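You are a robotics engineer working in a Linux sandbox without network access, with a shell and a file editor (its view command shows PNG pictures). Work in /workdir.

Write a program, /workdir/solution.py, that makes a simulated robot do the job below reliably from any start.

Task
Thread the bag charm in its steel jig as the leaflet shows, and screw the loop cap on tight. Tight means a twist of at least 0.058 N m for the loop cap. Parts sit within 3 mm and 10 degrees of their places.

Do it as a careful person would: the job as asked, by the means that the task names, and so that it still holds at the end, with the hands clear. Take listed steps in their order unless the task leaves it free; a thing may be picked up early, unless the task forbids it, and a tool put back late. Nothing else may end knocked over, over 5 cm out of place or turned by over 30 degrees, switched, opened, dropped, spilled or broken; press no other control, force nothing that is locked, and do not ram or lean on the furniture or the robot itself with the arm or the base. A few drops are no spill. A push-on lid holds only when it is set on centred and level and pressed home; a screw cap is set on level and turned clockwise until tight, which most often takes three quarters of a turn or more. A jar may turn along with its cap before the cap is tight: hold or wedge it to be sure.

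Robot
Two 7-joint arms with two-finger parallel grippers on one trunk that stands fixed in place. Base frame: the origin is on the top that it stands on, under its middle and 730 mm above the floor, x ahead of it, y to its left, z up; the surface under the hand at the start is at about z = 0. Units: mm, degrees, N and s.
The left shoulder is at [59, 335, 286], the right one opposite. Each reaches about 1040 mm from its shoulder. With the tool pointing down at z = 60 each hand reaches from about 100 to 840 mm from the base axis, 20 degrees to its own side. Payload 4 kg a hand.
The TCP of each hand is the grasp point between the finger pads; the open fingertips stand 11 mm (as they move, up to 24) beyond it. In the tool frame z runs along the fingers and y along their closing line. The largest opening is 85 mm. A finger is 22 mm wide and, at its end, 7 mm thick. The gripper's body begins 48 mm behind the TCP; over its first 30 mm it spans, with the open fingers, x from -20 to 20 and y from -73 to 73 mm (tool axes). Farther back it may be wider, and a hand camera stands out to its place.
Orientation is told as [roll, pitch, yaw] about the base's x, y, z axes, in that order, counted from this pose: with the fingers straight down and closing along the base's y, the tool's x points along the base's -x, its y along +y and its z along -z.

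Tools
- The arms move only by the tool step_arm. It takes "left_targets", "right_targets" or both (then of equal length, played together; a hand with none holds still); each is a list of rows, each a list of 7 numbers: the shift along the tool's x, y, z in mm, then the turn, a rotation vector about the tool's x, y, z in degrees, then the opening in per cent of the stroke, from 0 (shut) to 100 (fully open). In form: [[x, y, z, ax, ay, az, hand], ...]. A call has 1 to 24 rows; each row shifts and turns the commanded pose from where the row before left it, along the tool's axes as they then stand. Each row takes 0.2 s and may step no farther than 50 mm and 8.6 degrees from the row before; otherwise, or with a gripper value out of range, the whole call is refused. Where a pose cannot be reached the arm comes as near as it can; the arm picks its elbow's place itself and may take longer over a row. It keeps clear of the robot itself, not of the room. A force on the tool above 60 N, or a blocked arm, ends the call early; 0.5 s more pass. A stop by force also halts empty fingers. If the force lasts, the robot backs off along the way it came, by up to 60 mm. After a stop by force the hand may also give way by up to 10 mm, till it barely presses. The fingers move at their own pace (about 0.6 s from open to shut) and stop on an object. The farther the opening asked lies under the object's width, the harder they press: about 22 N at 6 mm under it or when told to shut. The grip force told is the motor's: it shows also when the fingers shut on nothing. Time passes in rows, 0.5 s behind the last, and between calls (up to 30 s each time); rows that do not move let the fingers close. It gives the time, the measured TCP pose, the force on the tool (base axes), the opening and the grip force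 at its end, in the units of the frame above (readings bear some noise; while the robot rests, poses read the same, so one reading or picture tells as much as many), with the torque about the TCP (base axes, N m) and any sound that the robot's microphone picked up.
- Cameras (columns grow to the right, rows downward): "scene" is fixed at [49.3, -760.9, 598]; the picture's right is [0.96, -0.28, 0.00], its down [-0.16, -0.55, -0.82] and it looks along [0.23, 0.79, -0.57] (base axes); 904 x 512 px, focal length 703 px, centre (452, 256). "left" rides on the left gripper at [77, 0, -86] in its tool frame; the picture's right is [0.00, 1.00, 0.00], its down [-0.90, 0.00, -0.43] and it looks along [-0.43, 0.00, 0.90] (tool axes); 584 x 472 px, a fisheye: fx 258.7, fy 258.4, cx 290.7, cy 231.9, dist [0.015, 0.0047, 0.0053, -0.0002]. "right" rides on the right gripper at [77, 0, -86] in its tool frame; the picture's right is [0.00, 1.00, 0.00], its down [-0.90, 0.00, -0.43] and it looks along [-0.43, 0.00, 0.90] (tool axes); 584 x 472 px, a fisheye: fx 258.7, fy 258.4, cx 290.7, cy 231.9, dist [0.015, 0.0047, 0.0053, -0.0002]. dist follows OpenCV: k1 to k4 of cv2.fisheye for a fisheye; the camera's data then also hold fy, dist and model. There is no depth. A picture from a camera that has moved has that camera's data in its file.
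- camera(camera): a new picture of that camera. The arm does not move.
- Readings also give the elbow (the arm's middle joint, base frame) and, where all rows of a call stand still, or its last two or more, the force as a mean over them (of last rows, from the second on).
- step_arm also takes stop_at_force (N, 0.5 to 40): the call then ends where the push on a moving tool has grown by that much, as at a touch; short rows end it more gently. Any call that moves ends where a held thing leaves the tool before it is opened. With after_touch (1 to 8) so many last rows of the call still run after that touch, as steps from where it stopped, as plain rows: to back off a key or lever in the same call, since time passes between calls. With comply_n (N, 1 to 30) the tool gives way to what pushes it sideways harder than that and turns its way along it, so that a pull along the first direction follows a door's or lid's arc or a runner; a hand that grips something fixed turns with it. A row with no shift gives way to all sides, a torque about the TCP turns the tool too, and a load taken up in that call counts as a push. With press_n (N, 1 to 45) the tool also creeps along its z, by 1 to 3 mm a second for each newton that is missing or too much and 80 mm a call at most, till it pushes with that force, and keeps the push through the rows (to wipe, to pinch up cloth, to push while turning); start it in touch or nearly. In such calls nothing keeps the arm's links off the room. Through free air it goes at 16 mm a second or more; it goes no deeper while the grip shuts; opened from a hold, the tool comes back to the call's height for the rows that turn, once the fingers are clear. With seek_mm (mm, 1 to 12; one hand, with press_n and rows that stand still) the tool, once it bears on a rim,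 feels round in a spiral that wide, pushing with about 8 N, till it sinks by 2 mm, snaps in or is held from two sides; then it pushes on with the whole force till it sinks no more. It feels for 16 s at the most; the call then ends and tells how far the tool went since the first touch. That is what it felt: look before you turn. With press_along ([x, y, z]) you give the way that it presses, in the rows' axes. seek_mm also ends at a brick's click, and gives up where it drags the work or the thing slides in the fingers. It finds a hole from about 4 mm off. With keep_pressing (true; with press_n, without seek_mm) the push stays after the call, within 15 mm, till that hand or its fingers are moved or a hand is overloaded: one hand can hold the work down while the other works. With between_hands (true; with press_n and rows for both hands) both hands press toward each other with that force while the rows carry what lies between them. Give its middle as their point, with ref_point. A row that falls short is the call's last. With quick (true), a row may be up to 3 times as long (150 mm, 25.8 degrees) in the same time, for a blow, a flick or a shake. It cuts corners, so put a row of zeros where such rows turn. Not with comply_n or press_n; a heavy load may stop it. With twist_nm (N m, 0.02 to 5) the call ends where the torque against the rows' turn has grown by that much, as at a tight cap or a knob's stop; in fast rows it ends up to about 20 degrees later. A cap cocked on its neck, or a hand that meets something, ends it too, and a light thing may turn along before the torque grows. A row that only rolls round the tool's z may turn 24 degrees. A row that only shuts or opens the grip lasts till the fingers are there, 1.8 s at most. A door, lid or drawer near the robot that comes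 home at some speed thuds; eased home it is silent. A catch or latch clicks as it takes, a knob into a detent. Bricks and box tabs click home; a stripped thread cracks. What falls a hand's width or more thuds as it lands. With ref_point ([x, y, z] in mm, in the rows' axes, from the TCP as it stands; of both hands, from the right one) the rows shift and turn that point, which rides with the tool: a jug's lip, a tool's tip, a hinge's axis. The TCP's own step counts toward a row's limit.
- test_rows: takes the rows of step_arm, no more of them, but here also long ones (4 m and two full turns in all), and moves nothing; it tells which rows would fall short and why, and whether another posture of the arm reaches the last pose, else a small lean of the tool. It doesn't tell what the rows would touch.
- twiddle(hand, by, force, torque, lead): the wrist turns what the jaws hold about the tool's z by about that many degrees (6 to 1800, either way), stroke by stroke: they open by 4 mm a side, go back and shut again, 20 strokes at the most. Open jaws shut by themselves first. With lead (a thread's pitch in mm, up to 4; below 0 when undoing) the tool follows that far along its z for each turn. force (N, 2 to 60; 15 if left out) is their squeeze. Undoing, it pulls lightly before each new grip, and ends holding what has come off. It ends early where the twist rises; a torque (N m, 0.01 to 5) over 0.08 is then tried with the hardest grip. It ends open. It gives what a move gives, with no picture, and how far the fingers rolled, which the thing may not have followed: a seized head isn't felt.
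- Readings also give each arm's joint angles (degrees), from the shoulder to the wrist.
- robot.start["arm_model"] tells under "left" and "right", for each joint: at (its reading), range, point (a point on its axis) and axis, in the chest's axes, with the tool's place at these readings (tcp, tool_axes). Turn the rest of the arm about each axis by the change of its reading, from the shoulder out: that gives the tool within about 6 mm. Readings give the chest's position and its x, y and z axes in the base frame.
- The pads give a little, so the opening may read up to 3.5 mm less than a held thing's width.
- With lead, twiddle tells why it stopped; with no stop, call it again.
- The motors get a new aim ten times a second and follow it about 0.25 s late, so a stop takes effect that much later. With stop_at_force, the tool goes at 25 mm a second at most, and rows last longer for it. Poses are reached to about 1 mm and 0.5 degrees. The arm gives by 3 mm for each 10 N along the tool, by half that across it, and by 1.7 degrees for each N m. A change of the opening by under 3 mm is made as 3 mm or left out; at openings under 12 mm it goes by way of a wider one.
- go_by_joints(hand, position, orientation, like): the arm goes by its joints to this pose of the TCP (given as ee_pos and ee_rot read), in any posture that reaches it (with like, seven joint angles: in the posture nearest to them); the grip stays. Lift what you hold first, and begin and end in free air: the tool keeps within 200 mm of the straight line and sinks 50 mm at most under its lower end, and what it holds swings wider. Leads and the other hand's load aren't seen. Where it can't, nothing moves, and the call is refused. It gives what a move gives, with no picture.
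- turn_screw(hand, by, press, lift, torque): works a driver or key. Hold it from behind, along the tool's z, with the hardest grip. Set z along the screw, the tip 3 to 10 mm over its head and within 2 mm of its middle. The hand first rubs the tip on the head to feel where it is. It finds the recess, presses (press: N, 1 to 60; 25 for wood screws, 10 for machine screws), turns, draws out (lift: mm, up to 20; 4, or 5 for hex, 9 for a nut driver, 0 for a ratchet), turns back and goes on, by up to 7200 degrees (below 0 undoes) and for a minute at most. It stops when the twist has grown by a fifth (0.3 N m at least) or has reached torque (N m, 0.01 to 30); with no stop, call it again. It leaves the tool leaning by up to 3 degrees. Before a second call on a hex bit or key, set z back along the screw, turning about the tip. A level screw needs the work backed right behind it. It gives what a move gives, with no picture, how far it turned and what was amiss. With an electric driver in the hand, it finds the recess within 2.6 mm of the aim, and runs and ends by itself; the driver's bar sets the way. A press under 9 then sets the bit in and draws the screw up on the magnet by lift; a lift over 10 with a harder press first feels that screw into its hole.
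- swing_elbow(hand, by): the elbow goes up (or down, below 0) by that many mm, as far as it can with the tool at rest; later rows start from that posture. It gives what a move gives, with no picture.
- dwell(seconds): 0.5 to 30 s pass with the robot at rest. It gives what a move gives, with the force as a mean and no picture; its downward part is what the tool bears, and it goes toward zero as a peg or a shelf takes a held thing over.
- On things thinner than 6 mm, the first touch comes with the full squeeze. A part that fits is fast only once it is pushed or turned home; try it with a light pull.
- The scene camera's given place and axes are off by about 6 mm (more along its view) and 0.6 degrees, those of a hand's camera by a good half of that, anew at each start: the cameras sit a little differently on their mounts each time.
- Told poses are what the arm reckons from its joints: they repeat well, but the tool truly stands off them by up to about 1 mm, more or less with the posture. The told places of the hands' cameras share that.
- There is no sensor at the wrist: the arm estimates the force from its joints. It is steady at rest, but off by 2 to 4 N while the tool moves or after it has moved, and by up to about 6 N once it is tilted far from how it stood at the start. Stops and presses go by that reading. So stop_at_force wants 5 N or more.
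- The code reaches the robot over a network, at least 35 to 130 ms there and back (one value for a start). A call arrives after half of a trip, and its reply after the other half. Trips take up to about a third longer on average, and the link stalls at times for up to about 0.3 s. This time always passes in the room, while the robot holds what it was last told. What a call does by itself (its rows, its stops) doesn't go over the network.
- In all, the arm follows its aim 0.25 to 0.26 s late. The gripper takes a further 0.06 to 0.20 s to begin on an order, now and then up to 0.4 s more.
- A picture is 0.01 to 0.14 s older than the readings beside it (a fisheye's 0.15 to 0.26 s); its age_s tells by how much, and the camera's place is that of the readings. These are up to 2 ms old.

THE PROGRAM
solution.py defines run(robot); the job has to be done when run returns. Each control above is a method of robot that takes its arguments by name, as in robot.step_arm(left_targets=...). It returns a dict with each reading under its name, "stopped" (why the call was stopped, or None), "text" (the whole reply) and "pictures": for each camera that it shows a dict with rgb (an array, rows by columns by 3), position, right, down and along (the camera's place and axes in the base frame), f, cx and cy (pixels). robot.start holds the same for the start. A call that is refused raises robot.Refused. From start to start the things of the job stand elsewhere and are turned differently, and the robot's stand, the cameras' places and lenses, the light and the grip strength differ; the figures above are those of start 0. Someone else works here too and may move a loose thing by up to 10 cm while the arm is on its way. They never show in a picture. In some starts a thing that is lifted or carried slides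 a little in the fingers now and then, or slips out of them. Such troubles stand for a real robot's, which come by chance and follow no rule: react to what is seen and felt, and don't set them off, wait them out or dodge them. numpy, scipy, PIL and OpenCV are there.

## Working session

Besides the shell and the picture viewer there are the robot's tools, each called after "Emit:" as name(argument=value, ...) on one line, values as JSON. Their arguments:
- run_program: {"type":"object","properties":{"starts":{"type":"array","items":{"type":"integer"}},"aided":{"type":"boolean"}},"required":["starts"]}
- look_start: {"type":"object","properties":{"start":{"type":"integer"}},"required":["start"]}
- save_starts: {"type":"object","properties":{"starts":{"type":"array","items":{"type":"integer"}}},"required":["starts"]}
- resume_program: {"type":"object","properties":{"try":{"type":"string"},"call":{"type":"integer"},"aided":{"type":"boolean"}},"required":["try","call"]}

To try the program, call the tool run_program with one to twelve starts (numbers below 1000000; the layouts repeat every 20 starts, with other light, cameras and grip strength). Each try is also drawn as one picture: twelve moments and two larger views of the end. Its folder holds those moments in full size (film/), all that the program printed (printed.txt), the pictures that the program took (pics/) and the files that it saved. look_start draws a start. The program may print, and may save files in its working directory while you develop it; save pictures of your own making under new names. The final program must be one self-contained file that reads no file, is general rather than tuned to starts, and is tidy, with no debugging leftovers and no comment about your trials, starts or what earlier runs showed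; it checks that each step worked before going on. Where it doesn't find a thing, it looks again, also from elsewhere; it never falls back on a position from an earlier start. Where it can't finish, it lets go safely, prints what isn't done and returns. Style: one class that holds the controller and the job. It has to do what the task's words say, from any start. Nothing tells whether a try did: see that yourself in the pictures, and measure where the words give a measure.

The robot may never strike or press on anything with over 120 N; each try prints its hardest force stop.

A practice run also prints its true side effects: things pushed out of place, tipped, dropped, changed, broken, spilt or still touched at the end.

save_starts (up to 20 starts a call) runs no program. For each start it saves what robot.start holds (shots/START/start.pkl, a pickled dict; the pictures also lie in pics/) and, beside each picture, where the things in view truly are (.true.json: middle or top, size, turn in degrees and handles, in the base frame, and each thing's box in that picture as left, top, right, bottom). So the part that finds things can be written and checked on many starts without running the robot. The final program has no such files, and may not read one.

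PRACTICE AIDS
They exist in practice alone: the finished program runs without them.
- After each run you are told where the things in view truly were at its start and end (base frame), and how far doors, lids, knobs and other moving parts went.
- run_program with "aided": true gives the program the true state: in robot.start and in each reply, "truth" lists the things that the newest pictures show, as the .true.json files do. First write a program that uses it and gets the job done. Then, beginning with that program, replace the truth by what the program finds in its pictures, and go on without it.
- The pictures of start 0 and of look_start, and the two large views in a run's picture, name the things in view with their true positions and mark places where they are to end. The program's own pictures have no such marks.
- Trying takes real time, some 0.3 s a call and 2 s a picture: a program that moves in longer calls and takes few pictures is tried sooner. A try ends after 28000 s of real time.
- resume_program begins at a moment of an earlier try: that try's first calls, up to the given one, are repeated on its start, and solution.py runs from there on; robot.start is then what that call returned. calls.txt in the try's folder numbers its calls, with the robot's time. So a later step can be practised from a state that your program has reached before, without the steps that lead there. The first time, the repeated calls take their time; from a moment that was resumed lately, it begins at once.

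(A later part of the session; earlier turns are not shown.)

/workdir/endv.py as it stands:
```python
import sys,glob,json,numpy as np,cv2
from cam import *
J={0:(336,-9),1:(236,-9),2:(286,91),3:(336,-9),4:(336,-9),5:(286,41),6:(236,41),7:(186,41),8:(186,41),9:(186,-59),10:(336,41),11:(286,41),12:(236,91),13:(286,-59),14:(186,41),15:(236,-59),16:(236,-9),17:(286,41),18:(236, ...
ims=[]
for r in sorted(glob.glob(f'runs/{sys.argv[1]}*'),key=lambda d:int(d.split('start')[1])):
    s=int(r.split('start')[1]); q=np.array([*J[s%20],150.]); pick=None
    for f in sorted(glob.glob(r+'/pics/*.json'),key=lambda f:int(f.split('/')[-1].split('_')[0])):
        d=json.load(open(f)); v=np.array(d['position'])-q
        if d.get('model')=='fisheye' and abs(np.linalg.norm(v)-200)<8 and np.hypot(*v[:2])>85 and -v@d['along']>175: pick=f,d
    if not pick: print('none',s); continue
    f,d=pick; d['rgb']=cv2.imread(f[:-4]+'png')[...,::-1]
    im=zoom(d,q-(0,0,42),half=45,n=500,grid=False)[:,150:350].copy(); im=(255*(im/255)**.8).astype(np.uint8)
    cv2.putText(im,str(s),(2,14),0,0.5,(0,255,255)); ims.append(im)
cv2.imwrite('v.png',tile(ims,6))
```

Emit:
run_program(starts=[162,163,164,165,166,169,170,171,172,174,187,188])

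```text
start 162: the program ran to its end; ended at 1062 s after 445 calls; force stops 0; side effects: none; picture: runs/054_start162/film.png
truly, at the start (base frame, mm): charm bar middle [378.0, 216.0, 72.0], turned -90.0 degrees; wooden bead middle [280.0, -140.0, 9.0], turned -177.0 degrees; aluminium cube middle [293.0, 353.0, 7.0], turned -4.0 degrees; copper cube middle [178.0, -59.0, 7.0], turned -75.0 degrees; brass cube middle [113.0, 96.0, 7.0], turned -15.0 degrees; pink bead middle [251.0, 373.0, 5.0], turned -9.0 degrees; teal bead middle [281.0, 268.0, 17.0], turned -80.0 degrees; loop cap middle [362.0, 101.0, 16.0], turned 104.0 degrees; leaflet middle [570.0, 65.0, 133.0], turned -88.0 degrees; black work board middle [306.0, 91.0, 12.0], turned -90.0 degrees; beading jig middle [286.0, 91.0, 23.0], turned -90.0 degrees; white bead middle [306.0, -64.0, 14.0], turned -90.0 degrees; purple bead middle [244.0, -4.0, 17.0], turned -90.0 degrees
truly, at the end (base frame, mm): charm bar middle [286.0, 92.0, 84.0], turned -90.0 degrees; wooden bead middle [287.0, 92.0, 65.0], turned -131.0 degrees; aluminium cube middle [286.0, 92.0, 80.0], turned -90.0 degrees; copper cube middle [286.0, 91.0, 94.0], turned 0.0 degrees; brass cube middle [286.0, 92.0, 108.0], turned -88.0 degrees; pink bead middle [286.0, 92.0, 120.0], turned -93.0 degrees; teal bead middle [286.0, 91.0, 132.0], turned 1.0 degrees; loop cap middle [286.0, 92.0, 153.0], turned -97.0 degrees
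The charm is threaded and its cap is tight.

start 163: the program ran to its end; ended at 1090 s after 466 calls; force stops 0; side effects: none; picture: runs/054_start163/film.png
truly, at the start (base frame, mm): charm bar middle [428.0, 116.0, 72.0], turned -90.0 degrees; wooden bead middle [173.0, -9.0, 8.0], turned 91.0 degrees; aluminium cube middle [298.0, -209.0, 7.0], turned -114.0 degrees; copper cube middle [107.0, -132.0, 7.0], turned -104.0 degrees; brass cube middle [201.0, 71.0, 7.0], turned 153.0 degrees; pink bead middle [393.0, -193.0, 14.0], turned 89.0 degrees; teal bead middle [270.0, 229.0, 8.0], turned -62.0 degrees; loop cap middle [441.0, 63.0, 16.0], turned -165.0 degrees; leaflet middle [609.0, 8.0, 133.0], turned -96.0 degrees; white bead middle [356.0, -164.0, 14.0], turned -90.0 degrees; purple bead middle [294.0, -104.0, 17.0], turned -90.0 degrees; beading jig middle [336.0, -9.0, 23.0], turned -90.0 degrees; black work board middle [356.0, -9.0, 12.0], turned -90.0 degrees
truly, at the end (base frame, mm): charm bar middle [337.0, -10.0, 84.0], turned -91.0 degrees; wooden bead middle [337.0, -9.0, 65.0], turned 115.0 degrees; aluminium cube middle [336.0, -9.0, 80.0], turned 0.0 degrees; copper cube middle [336.0, -9.0, 94.0], turned 90.0 degrees; brass cube middle [336.0, -9.0, 108.0], turned 87.0 degrees; pink bead middle [336.0, -10.0, 120.0], turned 87.0 degrees; teal bead middle [336.0, -10.0, 132.0], turned 59.0 degrees; loop cap middle [337.0, -10.0, 153.0], turned -106.0 degrees
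The charm is threaded and its cap is tight.

start 164: the program ran to its end; ended at 963 s after 408 calls; force stops 0; side effects: none; picture: runs/054_start164/film.png
truly, at the start (base frame, mm): charm bar middle [428.0, 116.0, 72.0], turned -90.0 degrees; wooden bead middle [237.0, 174.0, 9.0], turned 36.0 degrees; aluminium cube middle [274.0, -69.0, 16.0], turned 166.0 degrees; copper cube middle [204.0, -92.0, 7.0], turned 75.0 degrees; brass cube middle [233.0, 131.0, 7.0], turned -170.0 degrees; pink bead middle [334.0, 99.0, 14.0], turned -172.0 degrees; teal bead middle [508.0, -173.0, 8.0], turned 96.0 degrees; loop cap middle [384.0, -127.0, 16.0], turned -80.0 degrees; white bead middle [356.0, -164.0, 14.0], turned -90.0 degrees; leaflet middle [622.0, 15.0, 133.0], turned -89.0 degrees; purple bead middle [294.0, -104.0, 17.0], turned -90.0 degrees; blue cloth middle [451.0, -468.0, 16.0], its own corners [[498.0, -569.0, 5.0], [446.0, -472.0, 1.0], [360.0, -358.0, 1.0], [518.0, -488.0, 1.0]], 26% lying open; beading jig middle [336.0, -9.0, 23.0], turned -90.0 degrees; black work board middle [356.0, -9.0, 12.0], turned -90.0 degrees
truly, at the end (base frame, mm): charm bar middle [336.0, -9.0, 84.0], turned -91.0 degrees; wooden bead middle [336.0, -9.0, 65.0], turned 155.0 degrees; aluminium cube middle [336.0, -9.0, 80.0], turned -91.0 degrees; copper cube middle [336.0, -9.0, 94.0], turned -91.0 degrees; brass cube middle [336.0, -9.0, 108.0], turned -92.0 degrees; pink bead middle [336.0, -9.0, 120.0], turned -3.0 degrees; teal bead middle [336.0, -9.0, 132.0], turned -92.0 degrees; loop cap middle [336.0, -9.0, 153.0], turned -87.0 degrees
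The charm is threaded and its cap is tight.

start 165: the program ran to its end; ended at 1267 s after 519 calls; force stops 0; side effects: none; picture: runs/054_start165/film.png
truly, at the start (base frame, mm): charm bar middle [378.0, 166.0, 72.0], turned -90.0 degrees; wooden bead middle [158.0, -22.0, 8.0], turned 124.0 degrees; aluminium cube middle [252.0, 293.0, 7.0], turned 41.0 degrees; copper cube middle [373.0, 43.0, 16.0], turned -136.0 degrees; brass cube middle [385.0, -132.0, 16.0], turned -63.0 degrees; pink bead middle [103.0, 199.0, 5.0], turned 16.0 degrees; teal bead middle [109.0, 61.0, 8.0], turned -22.0 degrees; loop cap middle [205.0, -166.0, 7.0], turned 92.0 degrees; leaflet middle [569.0, 30.0, 133.0], turned -91.0 degrees; beading jig middle [286.0, 41.0, 23.0], turned -90.0 degrees; black work board middle [306.0, 41.0, 12.0], turned -90.0 degrees; white bead middle [306.0, -114.0, 14.0], turned -90.0 degrees; purple bead middle [244.0, -54.0, 17.0], turned -90.0 degrees
truly, at the end (base frame, mm): charm bar middle [286.0, 41.0, 84.0], turned -90.0 degrees; wooden bead middle [285.0, 42.0, 65.0], turned 46.0 degrees; aluminium cube middle [286.0, 41.0, 80.0], turned 0.0 degrees; copper cube middle [285.0, 41.0, 94.0], turned 0.0 degrees; brass cube middle [286.0, 41.0, 108.0], turned 90.0 degrees; pink bead middle [286.0, 41.0, 120.0], turned 19.0 degrees; teal bead middle [285.0, 41.0, 132.0], turned 179.0 degrees; loop cap middle [286.0, 41.0, 153.0], turned 92.0 degrees
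The charm is threaded and its cap is tight.

start 166: the program ran to its end; ended at 1052 s after 433 calls; force stops 0; side effects: none; picture: runs/054_start166/film.png
truly, at the start (base frame, mm): charm bar middle [328.0, 166.0, 72.0], turned -90.0 degrees; wooden bead middle [329.0, 34.0, 17.0], turned -129.0 degrees; aluminium cube middle [67.0, -112.0, 7.0], turned -9.0 degrees; copper cube middle [220.0, 305.0, 7.0], turned -71.0 degrees; brass cube middle [78.0, 85.0, 7.0], turned -148.0 degrees; pink bead middle [347.0, 237.0, 10.0], turned -159.0 degrees; teal bead middle [276.0, -59.0, 17.0], turned -151.0 degrees; loop cap middle [324.0, -139.0, 16.0], turned 31.0 degrees; leaflet middle [509.0, 88.0, 133.0], turned -86.0 degrees; white bead middle [256.0, -114.0, 14.0], turned -90.0 degrees; beading jig middle [236.0, 41.0, 23.0], turned -90.0 degrees; purple bead middle [194.0, -54.0, 17.0], turned -90.0 degrees; black work board middle [256.0, 41.0, 12.0], turned -90.0 degrees; blue cloth middle [351.0, -418.0, 16.0], its own corners [[398.0, -519.0, 5.0], [346.0, -422.0, 1.0], [260.0, -308.0, 1.0], [418.0, -438.0, 1.0]], 26% lying open
truly, at the end (base frame, mm): charm bar middle [236.0, 41.0, 84.0], turned -89.0 degrees; wooden bead middle [235.0, 41.0, 65.0], turned 91.0 degrees; aluminium cube middle [236.0, 41.0, 80.0], turned 1.0 degrees; copper cube middle [236.0, 41.0, 94.0], turned -89.0 degrees; brass cube middle [236.0, 41.0, 108.0], turned -179.0 degrees; pink bead middle [236.0, 41.0, 120.0], turned -74.0 degrees; teal bead middle [236.0, 41.0, 132.0], turned -180.0 degrees; loop cap middle [236.0, 41.0, 153.0], turned -97.0 degrees
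The charm is threaded and its cap is tight.

start 169: the program ran to its end; ended at 1142 s after 486 calls; force stops 0; side effects: none; picture: runs/054_start169/film.png
truly, at the start (base frame, mm): charm bar middle [278.0, 66.0, 72.0], turned -90.0 degrees; wooden bead middle [246.0, 7.0, 17.0], turned -116.0 degrees; aluminium cube middle [242.0, 126.0, 16.0], turned 134.0 degrees; copper cube middle [175.0, -328.0, 7.0], turned 50.0 degrees; brass cube middle [287.0, -30.0, 16.0], turned -177.0 degrees; pink bead middle [302.0, 200.0, 5.0], turned 175.0 degrees; teal bead middle [325.0, -70.0, 8.0], turned 83.0 degrees; loop cap middle [320.0, -254.0, 7.0], turned 180.0 degrees; leaflet middle [462.0, -101.0, 133.0], turned -86.0 degrees; white bead middle [206.0, -214.0, 14.0], turned -90.0 degrees; black work board middle [206.0, -59.0, 12.0], turned -90.0 degrees; beading jig middle [186.0, -59.0, 23.0], turned -90.0 degrees; purple bead middle [144.0, -154.0, 17.0], turned -90.0 degrees
truly, at the end (base frame, mm): charm bar middle [186.0, -60.0, 84.0], turned -90.0 degrees; wooden bead middle [186.0, -60.0, 65.0], turned 144.0 degrees; aluminium cube middle [185.0, -61.0, 80.0], turned 180.0 degrees; copper cube middle [185.0, -61.0, 94.0], turned -91.0 degrees; brass cube middle [185.0, -61.0, 108.0], turned 89.0 degrees; pink bead middle [185.0, -60.0, 120.0], turned 105.0 degrees; teal bead middle [185.0, -60.0, 132.0], turned -66.0 degrees; loop cap middle [186.0, -60.0, 153.0], turned -97.0 degrees
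The charm is threaded and its cap is tight.

start 170: the program ran to its end; ended at 1867 s after 790 calls; force stops 0; side effects: none; picture: runs/054_start170/film.png
truly, at the start (base frame, mm): charm bar middle [428.0, 166.0, 72.0], turned -90.0 degrees; wooden bead middle [452.0, 51.0, 17.0], turned 93.0 degrees; aluminium cube middle [215.0, 130.0, 7.0], turned -50.0 degrees; copper cube middle [244.0, -187.0, 7.0], turned -119.0 degrees; brass cube middle [424.0, -119.0, 16.0], turned -55.0 degrees; pink bead middle [414.0, -8.0, 14.0], turned 60.0 degrees; teal bead middle [374.0, 160.0, 17.0], turned -46.0 degrees; loop cap middle [260.0, 194.0, 16.0], turned -17.0 degrees; white bead middle [356.0, -114.0, 14.0], turned -90.0 degrees; purple bead middle [294.0, -54.0, 17.0], turned -90.0 degrees; beading jig middle [336.0, 41.0, 23.0], turned -90.0 degrees; black work board middle [356.0, 41.0, 12.0], turned -90.0 degrees; leaflet middle [605.0, 47.0, 133.0], turned -97.0 degrees
truly, at the end (base frame, mm): charm bar middle [336.0, 43.0, 84.0], turned -91.0 degrees; wooden bead middle [336.0, 42.0, 65.0], turned -74.0 degrees; aluminium cube middle [336.0, 43.0, 80.0], turned 0.0 degrees; copper cube middle [336.0, 43.0, 94.0], turned -90.0 degrees; brass cube middle [336.0, 43.0, 108.0], turned 90.0 degrees; pink bead middle [336.0, 43.0, 120.0], turned -133.0 degrees; teal bead middle [336.0, 43.0, 132.0], turned 149.0 degrees; loop cap middle [336.0, 43.0, 153.0], turned -88.0 degrees
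charm bar: it does not go in
charm bar: it does not stand in its holder
charm bar: the part has slipped from the fingers
aluminium cube: it is not in its place
The charm is threaded and its cap is tight.

start 171: the program ran to its end; ended at 1130 s after 480 calls; force stops 0; side effects: none; picture: runs/054_start171/film.png
truly, at the start (base frame, mm): charm bar middle [378.0, 166.0, 72.0], turned -90.0 degrees; wooden bead middle [365.0, -79.0, 17.0], turned -83.0 degrees; aluminium cube middle [112.0, 171.0, 7.0], turned -143.0 degrees; copper cube middle [275.0, 210.0, 16.0], turned -94.0 degrees; brass cube middle [360.0, 79.0, 16.0], turned 172.0 degrees; pink bead middle [387.0, 33.0, 14.0], turned -140.0 degrees; teal bead middle [362.0, -35.0, 17.0], turned 57.0 degrees; loop cap middle [174.0, 146.0, 7.0], turned -117.0 degrees; leaflet middle [549.0, 33.0, 133.0], turned -85.0 degrees; white bead middle [306.0, -114.0, 14.0], turned -90.0 degrees; beading jig middle [286.0, 41.0, 23.0], turned -90.0 degrees; purple bead middle [244.0, -54.0, 17.0], turned -90.0 degrees; black work board middle [306.0, 41.0, 12.0], turned -90.0 degrees
truly, at the end (base frame, mm): charm bar middle [286.0, 41.0, 84.0], turned -90.0 degrees; wooden bead middle [286.0, 42.0, 65.0], turned 59.0 degrees; aluminium cube middle [286.0, 42.0, 80.0], turned 0.0 degrees; copper cube middle [287.0, 42.0, 94.0], turned -90.0 degrees; brass cube middle [287.0, 42.0, 108.0], turned -180.0 degrees; pink bead middle [287.0, 42.0, 120.0], turned -91.0 degrees; teal bead middle [287.0, 42.0, 132.0], turned -103.0 degrees; loop cap middle [286.0, 41.0, 153.0], turned -89.0 degrees
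The charm is threaded and its cap is tight.

start 172: the program ran to its end; ended at 1005 s after 425 calls; force stops 0; side effects: none; picture: runs/054_start172/film.png
truly, at the start (base frame, mm): charm bar middle [328.0, 216.0, 72.0], turned -90.0 degrees; wooden bead middle [221.0, -150.0, 8.0], turned 11.0 degrees; aluminium cube middle [156.0, 116.0, 16.0], turned -170.0 degrees; copper cube middle [223.0, -97.0, 16.0], turned -98.0 degrees; brass cube middle [315.0, 18.0, 16.0], turned -179.0 degrees; pink bead middle [156.0, 215.0, 14.0], turned 16.0 degrees; teal bead middle [216.0, 246.0, 17.0], turned -56.0 degrees; loop cap middle [325.0, -115.0, 7.0], turned 12.0 degrees; leaflet middle [502.0, 134.0, 133.0], turned -96.0 degrees; beading jig middle [236.0, 91.0, 23.0], turned -90.0 degrees; white bead middle [256.0, -64.0, 14.0], turned -90.0 degrees; black work board middle [256.0, 91.0, 12.0], turned -90.0 degrees; purple bead middle [194.0, -4.0, 17.0], turned -90.0 degrees
truly, at the end (base frame, mm): charm bar middle [236.0, 92.0, 84.0], turned -90.0 degrees; wooden bead middle [236.0, 91.0, 65.0], turned -98.0 degrees; aluminium cube middle [236.0, 91.0, 80.0], turned 180.0 degrees; copper cube middle [236.0, 92.0, 94.0], turned 180.0 degrees; brass cube middle [236.0, 91.0, 108.0], turned 180.0 degrees; pink bead middle [236.0, 91.0, 120.0], turned -13.0 degrees; teal bead middle [235.0, 91.0, 132.0], turned 148.0 degrees; loop cap middle [236.0, 92.0, 153.0], turned 116.0 degrees
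The charm is threaded and its cap is tight.

start 174: the program ran to its end; ended at 1145 s after 496 calls; force stops 0; side effects: none; picture: runs/054_start174/film.png
truly, at the start (base frame, mm): charm bar middle [278.0, 166.0, 72.0], turned -90.0 degrees; wooden bead middle [297.0, -93.0, 17.0], turned 140.0 degrees; aluminium cube middle [52.0, 112.0, 7.0], turned 73.0 degrees; copper cube middle [315.0, 53.0, 16.0], turned -158.0 degrees; brass cube middle [311.0, 155.0, 16.0], turned 136.0 degrees; pink bead middle [103.0, -9.0, 14.0], turned -109.0 degrees; teal bead middle [218.0, -55.0, 17.0], turned -130.0 degrees; loop cap middle [337.0, 214.0, 7.0], turned 10.0 degrees; leaflet middle [466.0, 88.0, 133.0], turned -91.0 degrees; beading jig middle [186.0, 41.0, 23.0], turned -90.0 degrees; black work board middle [206.0, 41.0, 12.0], turned -90.0 degrees; white bead middle [206.0, -114.0, 14.0], turned -90.0 degrees; purple bead middle [144.0, -54.0, 17.0], turned -90.0 degrees
truly, at the end (base frame, mm): charm bar middle [186.0, 41.0, 84.0], turned -90.0 degrees; wooden bead middle [187.0, 41.0, 65.0], turned 142.0 degrees; aluminium cube middle [186.0, 41.0, 80.0], turned 0.0 degrees; copper cube middle [186.0, 41.0, 94.0], turned 90.0 degrees; brass cube middle [186.0, 41.0, 108.0], turned 0.0 degrees; pink bead middle [186.0, 41.0, 120.0], turned -111.0 degrees; teal bead middle [186.0, 41.0, 132.0], turned 22.0 degrees; loop cap middle [186.0, 41.0, 153.0], turned -88.0 degrees
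pink bead: it is not to be seen where it lay
The charm is threaded and its cap is tight.

start 187: the program ran to its end; ended at 1259 s after 537 calls; force stops 0; side effects: none; picture: runs/054_start187/film.png
truly, at the start (base frame, mm): charm bar middle [278.0, 166.0, 72.0], turned -90.0 degrees; wooden bead middle [311.0, -201.0, 8.0], turned 72.0 degrees; aluminium cube middle [81.0, 77.0, 7.0], turned -117.0 degrees; copper cube middle [103.0, -91.0, 16.0], turned 70.0 degrees; brass cube middle [119.0, 42.0, 16.0], turned -58.0 degrees; pink bead middle [132.0, 260.0, 5.0], turned 98.0 degrees; teal bead middle [284.0, -106.0, 17.0], turned -141.0 degrees; loop cap middle [274.0, 74.0, 16.0], turned -1.0 degrees; leaflet middle [451.0, 76.0, 133.0], turned -85.0 degrees; white bead middle [206.0, -114.0, 14.0], turned -90.0 degrees; purple bead middle [144.0, -54.0, 17.0], turned -90.0 degrees; beading jig middle [186.0, 41.0, 23.0], turned -90.0 degrees; black work board middle [206.0, 41.0, 12.0], turned -90.0 degrees
truly, at the end (base frame, mm): charm bar middle [186.0, 42.0, 84.0], turned -91.0 degrees; wooden bead middle [186.0, 42.0, 65.0], turned 111.0 degrees; aluminium cube middle [186.0, 42.0, 80.0], turned -1.0 degrees; copper cube middle [187.0, 42.0, 94.0], turned -1.0 degrees; brass cube middle [186.0, 42.0, 108.0], turned -94.0 degrees; pink bead middle [186.0, 42.0, 120.0], turned 58.0 degrees; teal bead middle [186.0, 42.0, 132.0], turned -116.0 degrees; loop cap middle [186.0, 42.0, 153.0], turned 74.0 degrees
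aluminium cube: the part has slipped from the fingers
The charm is threaded and its cap is tight.

start 188: the program ran to its end; ended at 1164 s after 476 calls; force stops 0; side effects: none; picture: runs/054_start188/film.png
truly, at the start (base frame, mm): charm bar middle [278.0, 166.0, 72.0], turned -90.0 degrees; wooden bead middle [101.0, 51.0, 17.0], turned -49.0 degrees; aluminium cube middle [145.0, 246.0, 7.0], turned 135.0 degrees; copper cube middle [34.0, 92.0, 7.0], turned -156.0 degrees; brass cube middle [161.0, -215.0, 7.0], turned 44.0 degrees; pink bead middle [196.0, 257.0, 5.0], turned -108.0 degrees; teal bead middle [125.0, 159.0, 17.0], turned 103.0 degrees; loop cap middle [64.0, -173.0, 7.0], turned -19.0 degrees; leaflet middle [453.0, 49.0, 133.0], turned -83.0 degrees; black work board middle [206.0, 41.0, 12.0], turned -90.0 degrees; white bead middle [206.0, -114.0, 14.0], turned -90.0 degrees; beading jig middle [186.0, 41.0, 23.0], turned -90.0 degrees; purple bead middle [144.0, -54.0, 17.0], turned -90.0 degrees
truly, at the end (base frame, mm): charm bar middle [185.0, 41.0, 84.0], turned -90.0 degrees; wooden bead middle [186.0, 41.0, 65.0], turned -45.0 degrees; aluminium cube middle [186.0, 41.0, 80.0], turned -90.0 degrees; copper cube middle [186.0, 42.0, 94.0], turned 180.0 degrees; brass cube middle [186.0, 42.0, 108.0], turned 90.0 degrees; pink bead middle [186.0, 42.0, 120.0], turned 104.0 degrees; teal bead middle [186.0, 42.0, 132.0], turned -113.0 degrees; loop cap middle [185.0, 41.0, 153.0], turned 92.0 degrees
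The charm is threaded and its cap is tight.
```

```bash
cd /workdir && cp solution.py good_054.py && cp -r src src_054 && wc solution.py && ls && python3 endv.py 054
```

```text
 1657 11489 93805 solution.py
__pycache__
_off.py
a.txt
a0.txt
a1.txt
al.py
base.py
cal.pkl
cam.py
e.py
e1.py
ed.py
endv.py
fake.py
fin.py
final.py
ft.pkl
ft.py
ft2.py
ft3.py
good_041.py
good_047.py
good_051.py
good_054.py
hb.py
hc.py
hs.py
jw.py
kn.py
lf1.py
lf2.py
lf3.py
lf4.py
lf5.py
m1.py
m2.py
mk.sh
mk_exp.py
mk_exp.sh
nz.py
o2.py
off.py
pics
q.py
rc.py
rep.py
rg.py
runs
sd.py
sd2.py
sh.py
short.py
shots
sl.py
smoke.py
solution.py
src
src_018
src_022
src_026
src_034
src_039
src_041
src_046
src_051
src_054
start0
stat.py.txt
strip.py
strip2.py
strip3.py
t1.py
t2.py
t3.py
t_avg.py
t_b.py
t_bar2.py
t_bf.py
t_cal.py
t_cal2.py
t_cal3.py
t_conf.py
t_fit.py
t_held2.py
t_hold.py
t_nudge.py
t_plan.py
t_rod.py
t_seq.py
t_spot.py
t_tag.py
t_tmp.py
t_way.py
tb.py
tr.py
ud.py
ud2.py
v
v.png
w26.py
ways.py
```

```bash
cd /workdir && sed -n 1,420p solution.py
```

```text
"""Threads the bag charm in its jig and screws the loop cap on. Units: mm, degrees, N."""
from collections import namedtuple
from contextlib import suppress
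from functools import partial
from itertools import product
from operator import attrgetter
from types import SimpleNamespace as Record

import cv2
import numpy as np
from scipy import ndimage
from scipy.sparse.csgraph import dijkstra
from scipy.spatial.distance import cdist
from scipy.spatial.transform import Rotation

HANDS = ("right", "left")
SIDE = {"left": 1.0, "right": -1.0}
X, Y, Z = np.eye(3)
DOWN = np.diag([-1.0, 1.0, -1.0])

# The gripper in its tool frame: the widest opening, the pads' far end and half width, the body's front, the camera.
STROKE, PAD_END, PAD_HALF, PALM = 85.0, 24.0, 11.0, -48.0
LENS = np.array([77.0, 0.0, -86.0])
EMPTY = np.zeros((0, 4))

# The work board (half length, half width, height) and what is fitted to it, in the board's frame.
BOARD = np.array([110.0, 190.0, 9.0])
JIG_AT, HOLDER_AT = np.array([-20.0, 0.0, 0.0]), np.array([72.0, 125.0, 0.0])
PINS = [(x, y) for x in (-62.0, 0.0) for y in (-155.0, -95.0, 95.0, 155.0)] + [(72.0, -125.0)]
PLATE_TOP, JIG_TOP, SLOT_FLOOR = 19.0, 37.0, 21.0
LEAFLET_LEAN = 30.0

# The bar, measured from its foot.
BAR_LENGTH, COLLAR_TOP = 127.0, 36.0

# The cap: the TCP's height for a grip on its body and on its loop, its thread's pitch, the twist that is tight (N m),
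# and the yaw to set it on with, so that its loop ends about in line with the bar's tag.
CAP_GRIP, LOOP_GRIP, PITCH, TIGHT, LOOP_YAW = 168.0, 179.0, 0.7, 0.058, 155.0

# Planning costs: laying a part down to take it anew, and a grasp that is only good for dragging.
DETOUR, SHAKY = 9.0, 200.0

# Hues as log(red / green), log(green / blue) against the table's.
HUES = {"wood": (0.18, 0.25), "aluminium": (-0.02, -0.07), "copper": (0.43, 0.32), "brass": (0.14, 0.49),
        "pink": (0.41, -0.24), "teal": (-1.06, -0.1), "purple": (0.35, -0.8)}

# The parts in the leaflet's order. A part's frame has z along the bar. Its bulk lies that far up from its middle,
# contrast tells how plainly its outline shows, and a reversible part may go on either way up.
BAR, TOP_CUBE, CAP = "charm bar", "brass cube", "loop cap"
Part = namedtuple("Part", "shape colour width height bulk contrast reversible letter", defaults=[0, 1, False, None])
PARTS = {
    BAR: Part("bar", "brass", 3.2, BAR_LENGTH, bulk=-48.0, contrast=0.7),
    "wooden bead": Part("ball", "wood", 18.0, 16.0, reversible=True),
    "aluminium cube": Part("cube", "aluminium", 14.0, 14.0, letter="Y"),
    "copper cube": Part("cube", "copper", 14.0, 14.0, reversible=True, letter="O"),
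    TOP_CUBE: Part("cube", "brass", 14.0, 14.0, letter="J"),
    "pink bead": Part("disc", "pink", 20.0, 10.0, reversible=True),
    "teal bead": Part("ball", "teal", 17.0, 15.0, reversible=True),
    CAP: Part("cap", "brass", 14.0, 14.0, bulk=3.0),
}
LOOK_ALIKES = {BAR: [TOP_CUBE, CAP], "aluminium cube": ["pink bead"], TOP_CUBE: [CAP], CAP: [TOP_CUBE]}
LETTERS = {
    "Y": [[(0, -3.7), (0, -2), (0, -0.3), (1.25, 1.6), (2.5, 3.5)], [(0, -0.3), (-1.25, 1.6), (-2.5, 3.5)]],
    "O": [[(2.9 * np.cos(angle), 3.3 * np.sin(angle)) for angle in np.linspace(0, 2 * np.pi, 11)]],
    "J": [[(-0.6, 3.1), (1.5, 3.1), (1.5, 0.5), (1.5, -2.1), (0.7, -3.2), (-1.1, -3.2), (-2.2, -1.9)]],
}


class Failed(Exception):
    """A step that did not work."""


class OutOfReach(Failed):
    """A pose that an arm cannot take, or has no clear way to."""


class Lost(Exception):
    """A thing that cannot be found."""


def unit(v):
    v = np.asarray(v, float)
    return v / (np.linalg.norm(v, axis=-1, keepdims=True) + 1e-12)


def turn(axis, angle):
    """Rotation matrices about an axis, for one angle or many."""
    return Rotation.from_rotvec(np.multiply.outer(angle, axis), degrees=True).as_matrix()


def heading(v):
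    return np.degrees(np.arctan2(v[..., 1], v[..., 0]))


def frame(z, near_x):
    """Axes (as columns) with the given z, and x as near as can be to near_x."""
    z = unit(z)
    y = unit(np.cross(z, near_x))
    return np.stack([np.cross(y, z), y, np.broadcast_to(z, y.shape)], -1)


class CharmJob:
    """Finds each part with the hand cameras, threads it by sight and touch, and tightens the cap."""

    def __init__(self, robot):
        self.robot, self.state = robot, robot.start
        self.random = np.random.default_rng(0)
        self.read_arms()
        self.aim = {hand: self.pose(hand) for hand in HANDS}
        self.opening = dict.fromkeys(HANDS, STROKE)
        self.load = dict.fromkeys(HANDS, EMPTY)
        self.lens = dict.fromkeys(HANDS, np.zeros(6))
        self.trail = dict.fromkeys(HANDS, ())
        self.equations, self.table_hue, self.last_seen, self.done = {}, {}, {}, []
        self.doubted, self.inverted = np.inf, False
        self.board = self.jig = self.bar = self.leaflet = self.map = None

    # ------------------------------------------------------------------ arm model

    def read_arms(self):
        """Takes the shoulders, link lengths and joint ranges from the robot's own model."""
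        self.arm = {}
        for hand in HANDS:
            model = self.robot.start["arm_model"][hand]
            point = np.array(model["point"] + [model["tcp"]]) + self.state["chest position"]
            shoulder = np.array([*point[0, :2], point[1, 2]])
            lengths = np.linalg.norm(np.diff([shoulder, *point[3::2]], axis=0), axis=1)
            self.arm[hand] = Record(shoulder=shoulder, lengths=lengths, range=np.array(model["range"]))

    def postures(self, hand, pos, axes):
        """Elbow-up joint angles for many tool poses, and how far each is from a limit or a singularity."""
        arm, side = self.arm[hand], SIDE[hand]
        upper, fore, tool = arm.lengths
        pos, axes = np.reshape(pos, (-1, 3)), np.reshape(axes, (-1, 3, 3))
        reach = pos - tool * axes[:, :, 2] - arm.shoulder
        span, out = np.linalg.norm(reach, axis=1), np.hypot(reach[:, 0], reach[:, 1])
        swing = np.degrees(np.arctan2(reach[:, 1], reach[:, 0]))
        elbow = np.arccos(np.clip((span ** 2 - upper ** 2 - fore ** 2) / (2 * upper * fore), -1, 1))
        lean = np.arctan2(out, reach[:, 2]) - np.arctan2(fore * np.sin(elbow), upper + fore * np.cos(elbow))
        lean, elbow = np.degrees(lean), np.degrees(elbow)
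        rest = np.swapaxes(turn(Z, swing) @ turn(Y, lean + elbow), 1, 2) @ axes * [-1, -1, 1]
        flip = np.where(rest[:, 0, 2] < -0.8 * np.hypot(rest[:, 0, 2], rest[:, 1, 2]), -1, 1)
        wrist = np.degrees([np.arctan2(flip * rest[:, 1, 2], flip * rest[:, 0, 2]),
                            flip * np.arccos(np.clip(rest[:, 2, 2], -1, 1)),
                            np.arctan2(flip * rest[:, 2, 1], -flip * rest[:, 2, 0])])
        joints = np.stack([-side * swing, lean, 0 * lean, elbow, side * wrist[0], wrist[1], side * wrist[2]], 1)
        room = np.minimum(joints - arm.range[:, 0], arm.range[:, 1] - joints)
        ease = np.min([room[:, 1:6].min(1), room[:, 6] / 2, abs(wrist[1]) - 6, elbow - 20, (out - 90) / 3,
                       (135 - abs(swing)) / 2], axis=0)
        return joints, ease

    def chain(self, hand, joints):
        """Elbow, wrist, tool place and tool axes for many postures."""
        arm, side = self.arm[hand], SIDE[hand]
        q = (np.reshape(joints, (-1, 7)) * [-side, 1, side, 1, side, 1, side]).T
        upper = turn(Z, q[0]) @ turn(Y, q[1]) @ turn(Z, q[2])
        fore = upper @ turn(Y, q[3]) @ turn(Z, q[4])
        axes = fore @ turn(Y, q[5]) @ turn(Z, q[6]) * [-1, -1, 1]
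        elbow = arm.shoulder + arm.lengths[0] * upper[:, :, 2]
        wrist = elbow + arm.lengths[1] * fore[:, :, 2]
        return elbow, wrist, wrist + arm.lengths[2] * axes[:, :, 2], axes

    @staticmethod
    def finger_end(gap):
        """How far the fingertips stand beyond the TCP at an opening."""
        return PAD_END - 57.0 + np.sqrt(57.0 ** 2 - (gap / 2 - 6.2) ** 2)

    def finger_balls(self, gap):
        """The two fingers as balls (x, y, z, radius) in the tool frame."""
        end, half = self.finger_end(gap), gap / 2
        rim = [*product(np.linspace(-PAD_HALF, PAD_HALF, 9), [0]), *product((-PAD_HALF, PAD_HALF), (3, 6, 9, 13))]
        balls = [(x, half + y, end - z, 0) for x, z in rim for y in (0, 7)]
        balls += [(x, half + 8, end - z, 8) for x in (-4, 4) for z in (18, 30)]
        return np.concatenate([balls, np.multiply(balls, [1, -1, 1, 1])])

    @staticmethod
    def hand_balls(gap):
        """The knuckles, body, cameras and wrist as balls in the tool frame."""
        half = gap / 2
        paired = [(0, half + 18, -26, 20), (0, half + 22, -45, 20), (0, 45, -62, 24), (0, 18, -72, 24),
                  (68, 24, -158, 27)]
        middle = [(0, 0, z, 41) for z in range(-105, -290, -25)]
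        middle += [(85, 0, -103, 26), (55, 0, -125, 15), (-45, 0, -110, 28)]
        return np.concatenate([paired, np.multiply(paired, [1, -1, 1, 1]), middle])

    def tool_balls(self, gap):
        return np.concatenate([self.hand_balls(gap), self.finger_balls(gap)[::3]])

    @staticmethod
    def carried(balls, pos, axes):
        """Tool-frame balls in the base frame, for many tool poses."""
        centres = np.reshape(pos, (-1, 1, 3)) + balls[:, :3] @ np.swapaxes(np.reshape(axes, (-1, 3, 3)), 1, 2)
        return np.concatenate([centres, np.broadcast_to(balls[:, 3:], (*centres.shape[:2], 1))], 2)

    def arm_balls(self, hand, joints, tool):
        """The arm's links and the given tool balls in the base frame, for many postures."""
        elbow, wrist, pos, axes = self.chain(hand, joints)
        shoulder = self.arm[hand].shoulder
        links = [(shoulder + t * (elbow - shoulder), r) for t, r in ((0.5, 55), (0.75, 62), (1, 76))]
        links += [(elbow + t * (wrist - elbow), r) for t, r in ((0.25, 62), (0.5, 50), (0.75, 48), (1, 60))]
        links = np.stack([np.column_stack([c, np.full(len(c), r)]) for c, r in links], 1)
        return np.concatenate([links, self.carried(tool, pos, axes)], 1)

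    # ------------------------------------------------------------------ keeping clear

    def on_board(self, place):
        return self.board.pos + self.board.axes @ place

    def filled(self):
        """How far up from its foot the bar is covered."""
        return COLLAR_TOP + sum(PARTS[name].height for name in self.done if name != BAR)

    def fixtures(self):
        """The robot's stand, the walls and the leaflet as boxes (origin, axes, low corner, high corner)."""
        boxes = [(0 * Z, axes, (-45, -12, 0), (45, 12, 82)) for axes in turn(Z, np.arange(0, 180, 30.0))]
        boxes += [(0 * Z, np.eye(3), (-125, -24, z), (x, 24, 118)) for x, z in ((0, 0), (52, 50), (74, 82))]
        boxes.append((110 * Z, turn(Y, -13.0), (-24, -20, 0), (18, 20, 900)))
        boxes.append((110 * Z, turn(Y, -13.0), (-90, -90, 740), (90, 90, 950)))
        if self.board:
            boxes += [(self.board.pos, self.board.axes, low, high) for low, high in (
                ((-2000, 515, 0), (2000, 900, 2000)), ((-2000, -1200, 0), (2000, -640, 2000)),
                ((385, -2000, 0), (900, 2000, 2000)))]
        if self.leaflet:
            boxes.append((self.leaflet.pos, self.leaflet.axes, (-1, -220, 0), (150, 220, 310)))
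        return boxes

    def obstacles(self, with_bar):
        """All boxes that the arms keep off."""
        boxes = self.fixtures() + [(np.zeros(3), np.eye(3), (-2000, -2000, -500), (2000, 2000, 0))]
        if self.board:
            local = [(-BOARD, BOARD), (HOLDER_AT - (10, 19, 0), HOLDER_AT + (10, 19, 23))]
            local += [((x - 2, y - 2, 0), (x + 2, y + 2, 17)) for x, y in PINS]
            boxes += [(self.board.pos, self.board.axes, low, high) for low, high in local]
        if self.jig:
            boxes += [(self.jig.pos, self.jig.axes, (-x, -y, 0), (x, y, z))
                      for x, y, z in ((31, 41, PLATE_TOP), (11, 21, JIG_TOP))]
        if self.bar and with_bar:
            boxes += [(self.bar.pos, self.bar.axes, (-r, -r, 0), (r, r, z))
                      for r, z in ((9, self.filled() + 15 * (CAP in self.done)), (3, BAR_LENGTH))]
        return boxes

    @staticmethod
    def distances(points, boxes):
        """How far each point is from each box; negative inside it."""
        origins, axes, low, high = (np.float32(column) for column in zip(*boxes))
        middles = np.einsum("bi,bij->jb", origins, axes) + (low + high).T / 2
        out = abs(np.float32(points) @ axes.T - middles[:, None]) - (high - low).T[:, None] / 2
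        return np.sqrt(np.square(np.maximum(out, 0)).sum(0)) + np.minimum(out.max(0), 0)

    def clearance(self, hand, balls, with_bar=True):
        """For many sets of balls, the least distance of each set to every obstacle and to the other arm."""
        centres, radii = balls[..., :3], balls[..., 3]
        boxes = self.distances(centres.reshape(-1, 3), self.obstacles(with_bar)).reshape(*radii.shape, -1)
        gaps = list((boxes - radii[..., None]).min(1).T)
        for arm in self.arm.values():
            offset = centres - arm.shoulder
            column = np.hypot(np.hypot(offset[..., 0], offset[..., 1]), np.maximum(offset[..., 2], 0)) - 50
            gaps.append((np.minimum(column, np.linalg.norm(offset, axis=2) - 76) - radii).min(1))
        other = self.other(hand)
        bulk = np.array([(0, 0, -25, 75), (25, 0, -125, 90), (0, 0, -230, 55)])
        if self.pose(other)[0][2] < 400:
            bulk = np.concatenate([self.hand_balls(self.gap(other)), [(0, 0, 6, 20 + self.gap(other) / 2)]])
        apart = [(np.linalg.norm(centres - ball[:3], axis=2) - ball[3] - radii).min(1)
                 for ball in self.arm_balls(other, self.joints(other), bulk)[0]]
        return np.stack(gaps + [np.min(apart, 0) - 15], 1)

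    def rate_poses(self, hand, pos, axes, gap, with_bar=True, fingers=True):
        """A cost for each tool pose: infinite out of reach or too near something, zero when easy."""
        joints, ease = self.postures(hand, pos, axes)
        cost = np.full(len(joints), np.inf)
        good = ease > 3
        if good.any():
            tool = self.tool_balls(gap) if fingers else self.hand_balls(gap)
            room = self.clearance(hand, self.arm_balls(hand, joints[good], tool), with_bar).min(1)
            squeeze = np.maximum(1 - ease[good] / 18, 0) ** 2 + np.maximum(1 - room / 30, 0) ** 2
            cost[good] = np.where(room > 4, 3 * squeeze, np.inf)
        return cost

    def room_at(self, hand, joints):
        """The clearances of an arm and its load, for many postures."""
        tool = np.concatenate([self.tool_balls(self.opening[hand]), self.load[hand]])
        return self.clearance(hand, self.arm_balls(hand, joints, tool))

    def way_is_clear(self, hand, start, end):
        """Whether the straight way between two postures keeps about as far off everything as its ends do."""
        room = self.room_at(hand, np.linspace(start, end, int(abs(end - start).max()) + 8))
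        ends = np.minimum(room[0], room[-1])
        return bool((room >= np.minimum(np.minimum(0.6 * ends, ends - 1), 20)).all())

    # ------------------------------------------------------------------ moving

    @staticmethod
    def other(hand):
        return HANDS[1 - HANDS.index(hand)]

    def joints(self, hand):
        return np.array(self.state[hand + "_joint angles"])

    def pose(self, hand):
        """The measured place and axes of a tool."""
        axes = Rotation.from_euler("xyz", self.state[hand + "_ee_rot"], degrees=True).as_matrix() @ DOWN
        return np.array(self.state[hand + "_ee_pos"]), axes

    def gap(self, hand):
        return self.state[hand + "_finger_gap"]

    @staticmethod
    def rest_pose(hand):
        return np.array([390.0, 325.0 * SIDE[hand], 510.0]), turn(Y, -10.0) @ turn(Z, 180.0) @ DOWN

    def hop(self, hand, pos, axes, joints, splits=3):
        """One straight move by the joints. Where the tool would bow out far, the robot takes a way of its own
        choosing: such a move, or one that it refuses, is made in halves."""
        way = np.linspace(self.joints(hand), joints, 9)
        _, _, places, turns = self.chain(hand, way)
        sag = min(places[0, 2], pos[2]) - places[:, 2].min()
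        bow = np.linalg.norm(places - np.linspace(places[0], pos, 9), axis=1).max()
        if sag < 35 and bow < 170:
            angles = Rotation.from_matrix(axes @ DOWN).as_euler("xyz", degrees=True)
            with suppress(self.robot.Refused):
                self.state = self.robot.go_by_joints(hand=hand, position=pos.tolist(), orientation=angles.tolist(),
                                                     like=joints.tolist())
                self.trail[hand] = [self.aim[hand], *self.trail[hand][:11]]
                self.aim[hand] = self.pose(hand) if self.state["stopped"] else (pos, axes)
                if self.state["stopped"]:
                    raise Failed(f"the {hand} arm was stopped on its way ({self.state['stopped']})")
                return
        if not splits:
            raise OutOfReach(f"the {hand} arm cannot get there")
        self.hop(hand, places[4], turns[4], way[4], splits - 1)
        self.hop(hand, pos, axes, joints, splits - 1)

    def waypoints(self, hand, here, goal):
        """Poses that a way may pass: the last ones taken, some over and round its ends, and a grid over the work."""
        stops = list(self.trail[hand])
        for pos, axes in (here, goal):
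            level = frame(-Z, axes[:, 0])
            stops += [(pos - 50 * axes[:, 2], axes), (pos + (90, 0, 50), axes)]
            stops += zip(pos + self.random.normal((20, 0, 80), 50, (20, 3)),
                         turn(self.random.normal(0, 15, (20, 3)), 1.0) @ axes)
            for height in (90, 150, 210, 270, 340):
                if height > pos[2]:
                    stops.append((np.array([*pos[:2], height]), axes))
                stops.append((np.array([*(pos - 150 * axes[:, 2])[:2], height]), level))
            for x, y, z in ((300, 0, 230), (400, 100, 300), (250, 100, 320), (330, 250, 340), (300, -100, 230),
                            (180, -60, 210), (200, -170, 130), (330, -180, 200)):
                stops.append((np.array([x, y * SIDE[hand], z], float), level))
        return stops

    def travel(self, hand, pos, axes):
        """Takes the tool to a pose in free air by the shortest clear chain of joint moves."""
        stops = [self.aim[hand], (pos, axes)] + self.waypoints(hand, self.aim[hand], (pos, axes))
        joints, ease = self.postures(hand, [p for p, _ in stops], [a for _, a in stops])
        joints[0], ease[0] = self.joints(hand), 1
        room = self.room_at(hand, joints).min(1)
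        room[:2] = np.inf
        usable, toll = (ease > 0) & (room > 3), 12 + 3 * np.maximum(24 - room, 0)
        length = toll[:, None] + toll + np.linalg.norm((joints[:, None] - joints) * (1, 1, 1, 1, 0.5, 0.7, 0.3), axis=2)
        length *= np.outer(usable, usable)
        clear = set()
        while True:
            after = dijkstra(length, indices=1, return_predecessors=True)[1]
            if after[0] < 0:
                raise OutOfReach(f"no clear way for the {hand} arm")
            route = [0]
            while route[-1] != 1:
                route.append(after[route[-1]])
            for leg in sorted(zip(route, route[1:]), key=min):
                if leg not in clear and not self.way_is_clear(hand, *joints[list(leg)]):
                    length[leg] = length[leg[::-1]] = 0
                    break
                clear.add(leg)
            else:
                break
        for stop in route[1:]:
            self.hop(hand, *stops[stop], joints[stop])

    def park(self, hand):
        pos, axes = self.rest_pose(hand)
        if np.linalg.norm(self.pose(hand)[0] - pos) > 5:
            self.travel(hand, pos, axes)

    def play(self, hand, rows, **options):
        """Plays rows of shifts and turns with the opening that was last asked for."""
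        opening = 100 * self.opening[hand] / STROKE
        self.state = self.robot.step_arm(**{hand + "_targets": [[*map(float, row), opening] for row in rows]},
                                         **options)

    def slide(self, hand, pos, axes=None, step=10.0, **options):
        """Moves the tool in a straight line. Tells whether it went all the way."""
        start, start_axes = self.aim[hand]
        axes = start_axes if axes is None else axes
        shift = pos - start
        spin = Rotation.from_matrix(start_axes.T @ axes).as_rotvec(degrees=True)
        count = int(np.clip(np.ceil(max(np.linalg.norm(shift) / step, np.linalg.norm(spin) / 5)), 1, 24))
        self.play(hand, [[*shift @ start_axes @ turn(spin, i / count) / count, *spin / count]
                         for i in range(count)], **options)
        reached = self.pose(hand)
        if self.state["stopped"]:
            pos = start + unit(shift) * ((reached[0] - start) @ unit(shift))
        on_line = np.linalg.norm(reached[0] - pos) < 3 and abs(reached[1] - axes).max() < 0.03
        self.aim[hand] = (pos, axes) if on_line else reached
        return on_line and not self.state["stopped"]

    def shift(self, hand, by, **options):
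        return self.slide(hand, self.aim[hand][0] + by, **options)

    def set_grip(self, hand, gap):
        self.opening[hand] = float(gap)
        self.play(hand, [np.zeros(6)])

    def feel(self, hand):
        """The mean force and torque on a tool at rest."""
        self.state = self.robot.dwell(seconds=1.5)
        return np.array([*self.state[hand + "_ft_force"], *self.state[hand + "_ft_torque"]])

    def easiest(self, hand, pos, axes, cost=0.0):
        """Of many tool poses the one that costs least with the way to it."""
        pos, axes = np.array(pos), np.array(axes)
        effort = abs(self.postures(hand, pos, axes)[0] - self.joints(hand)).max(1) / 150
```

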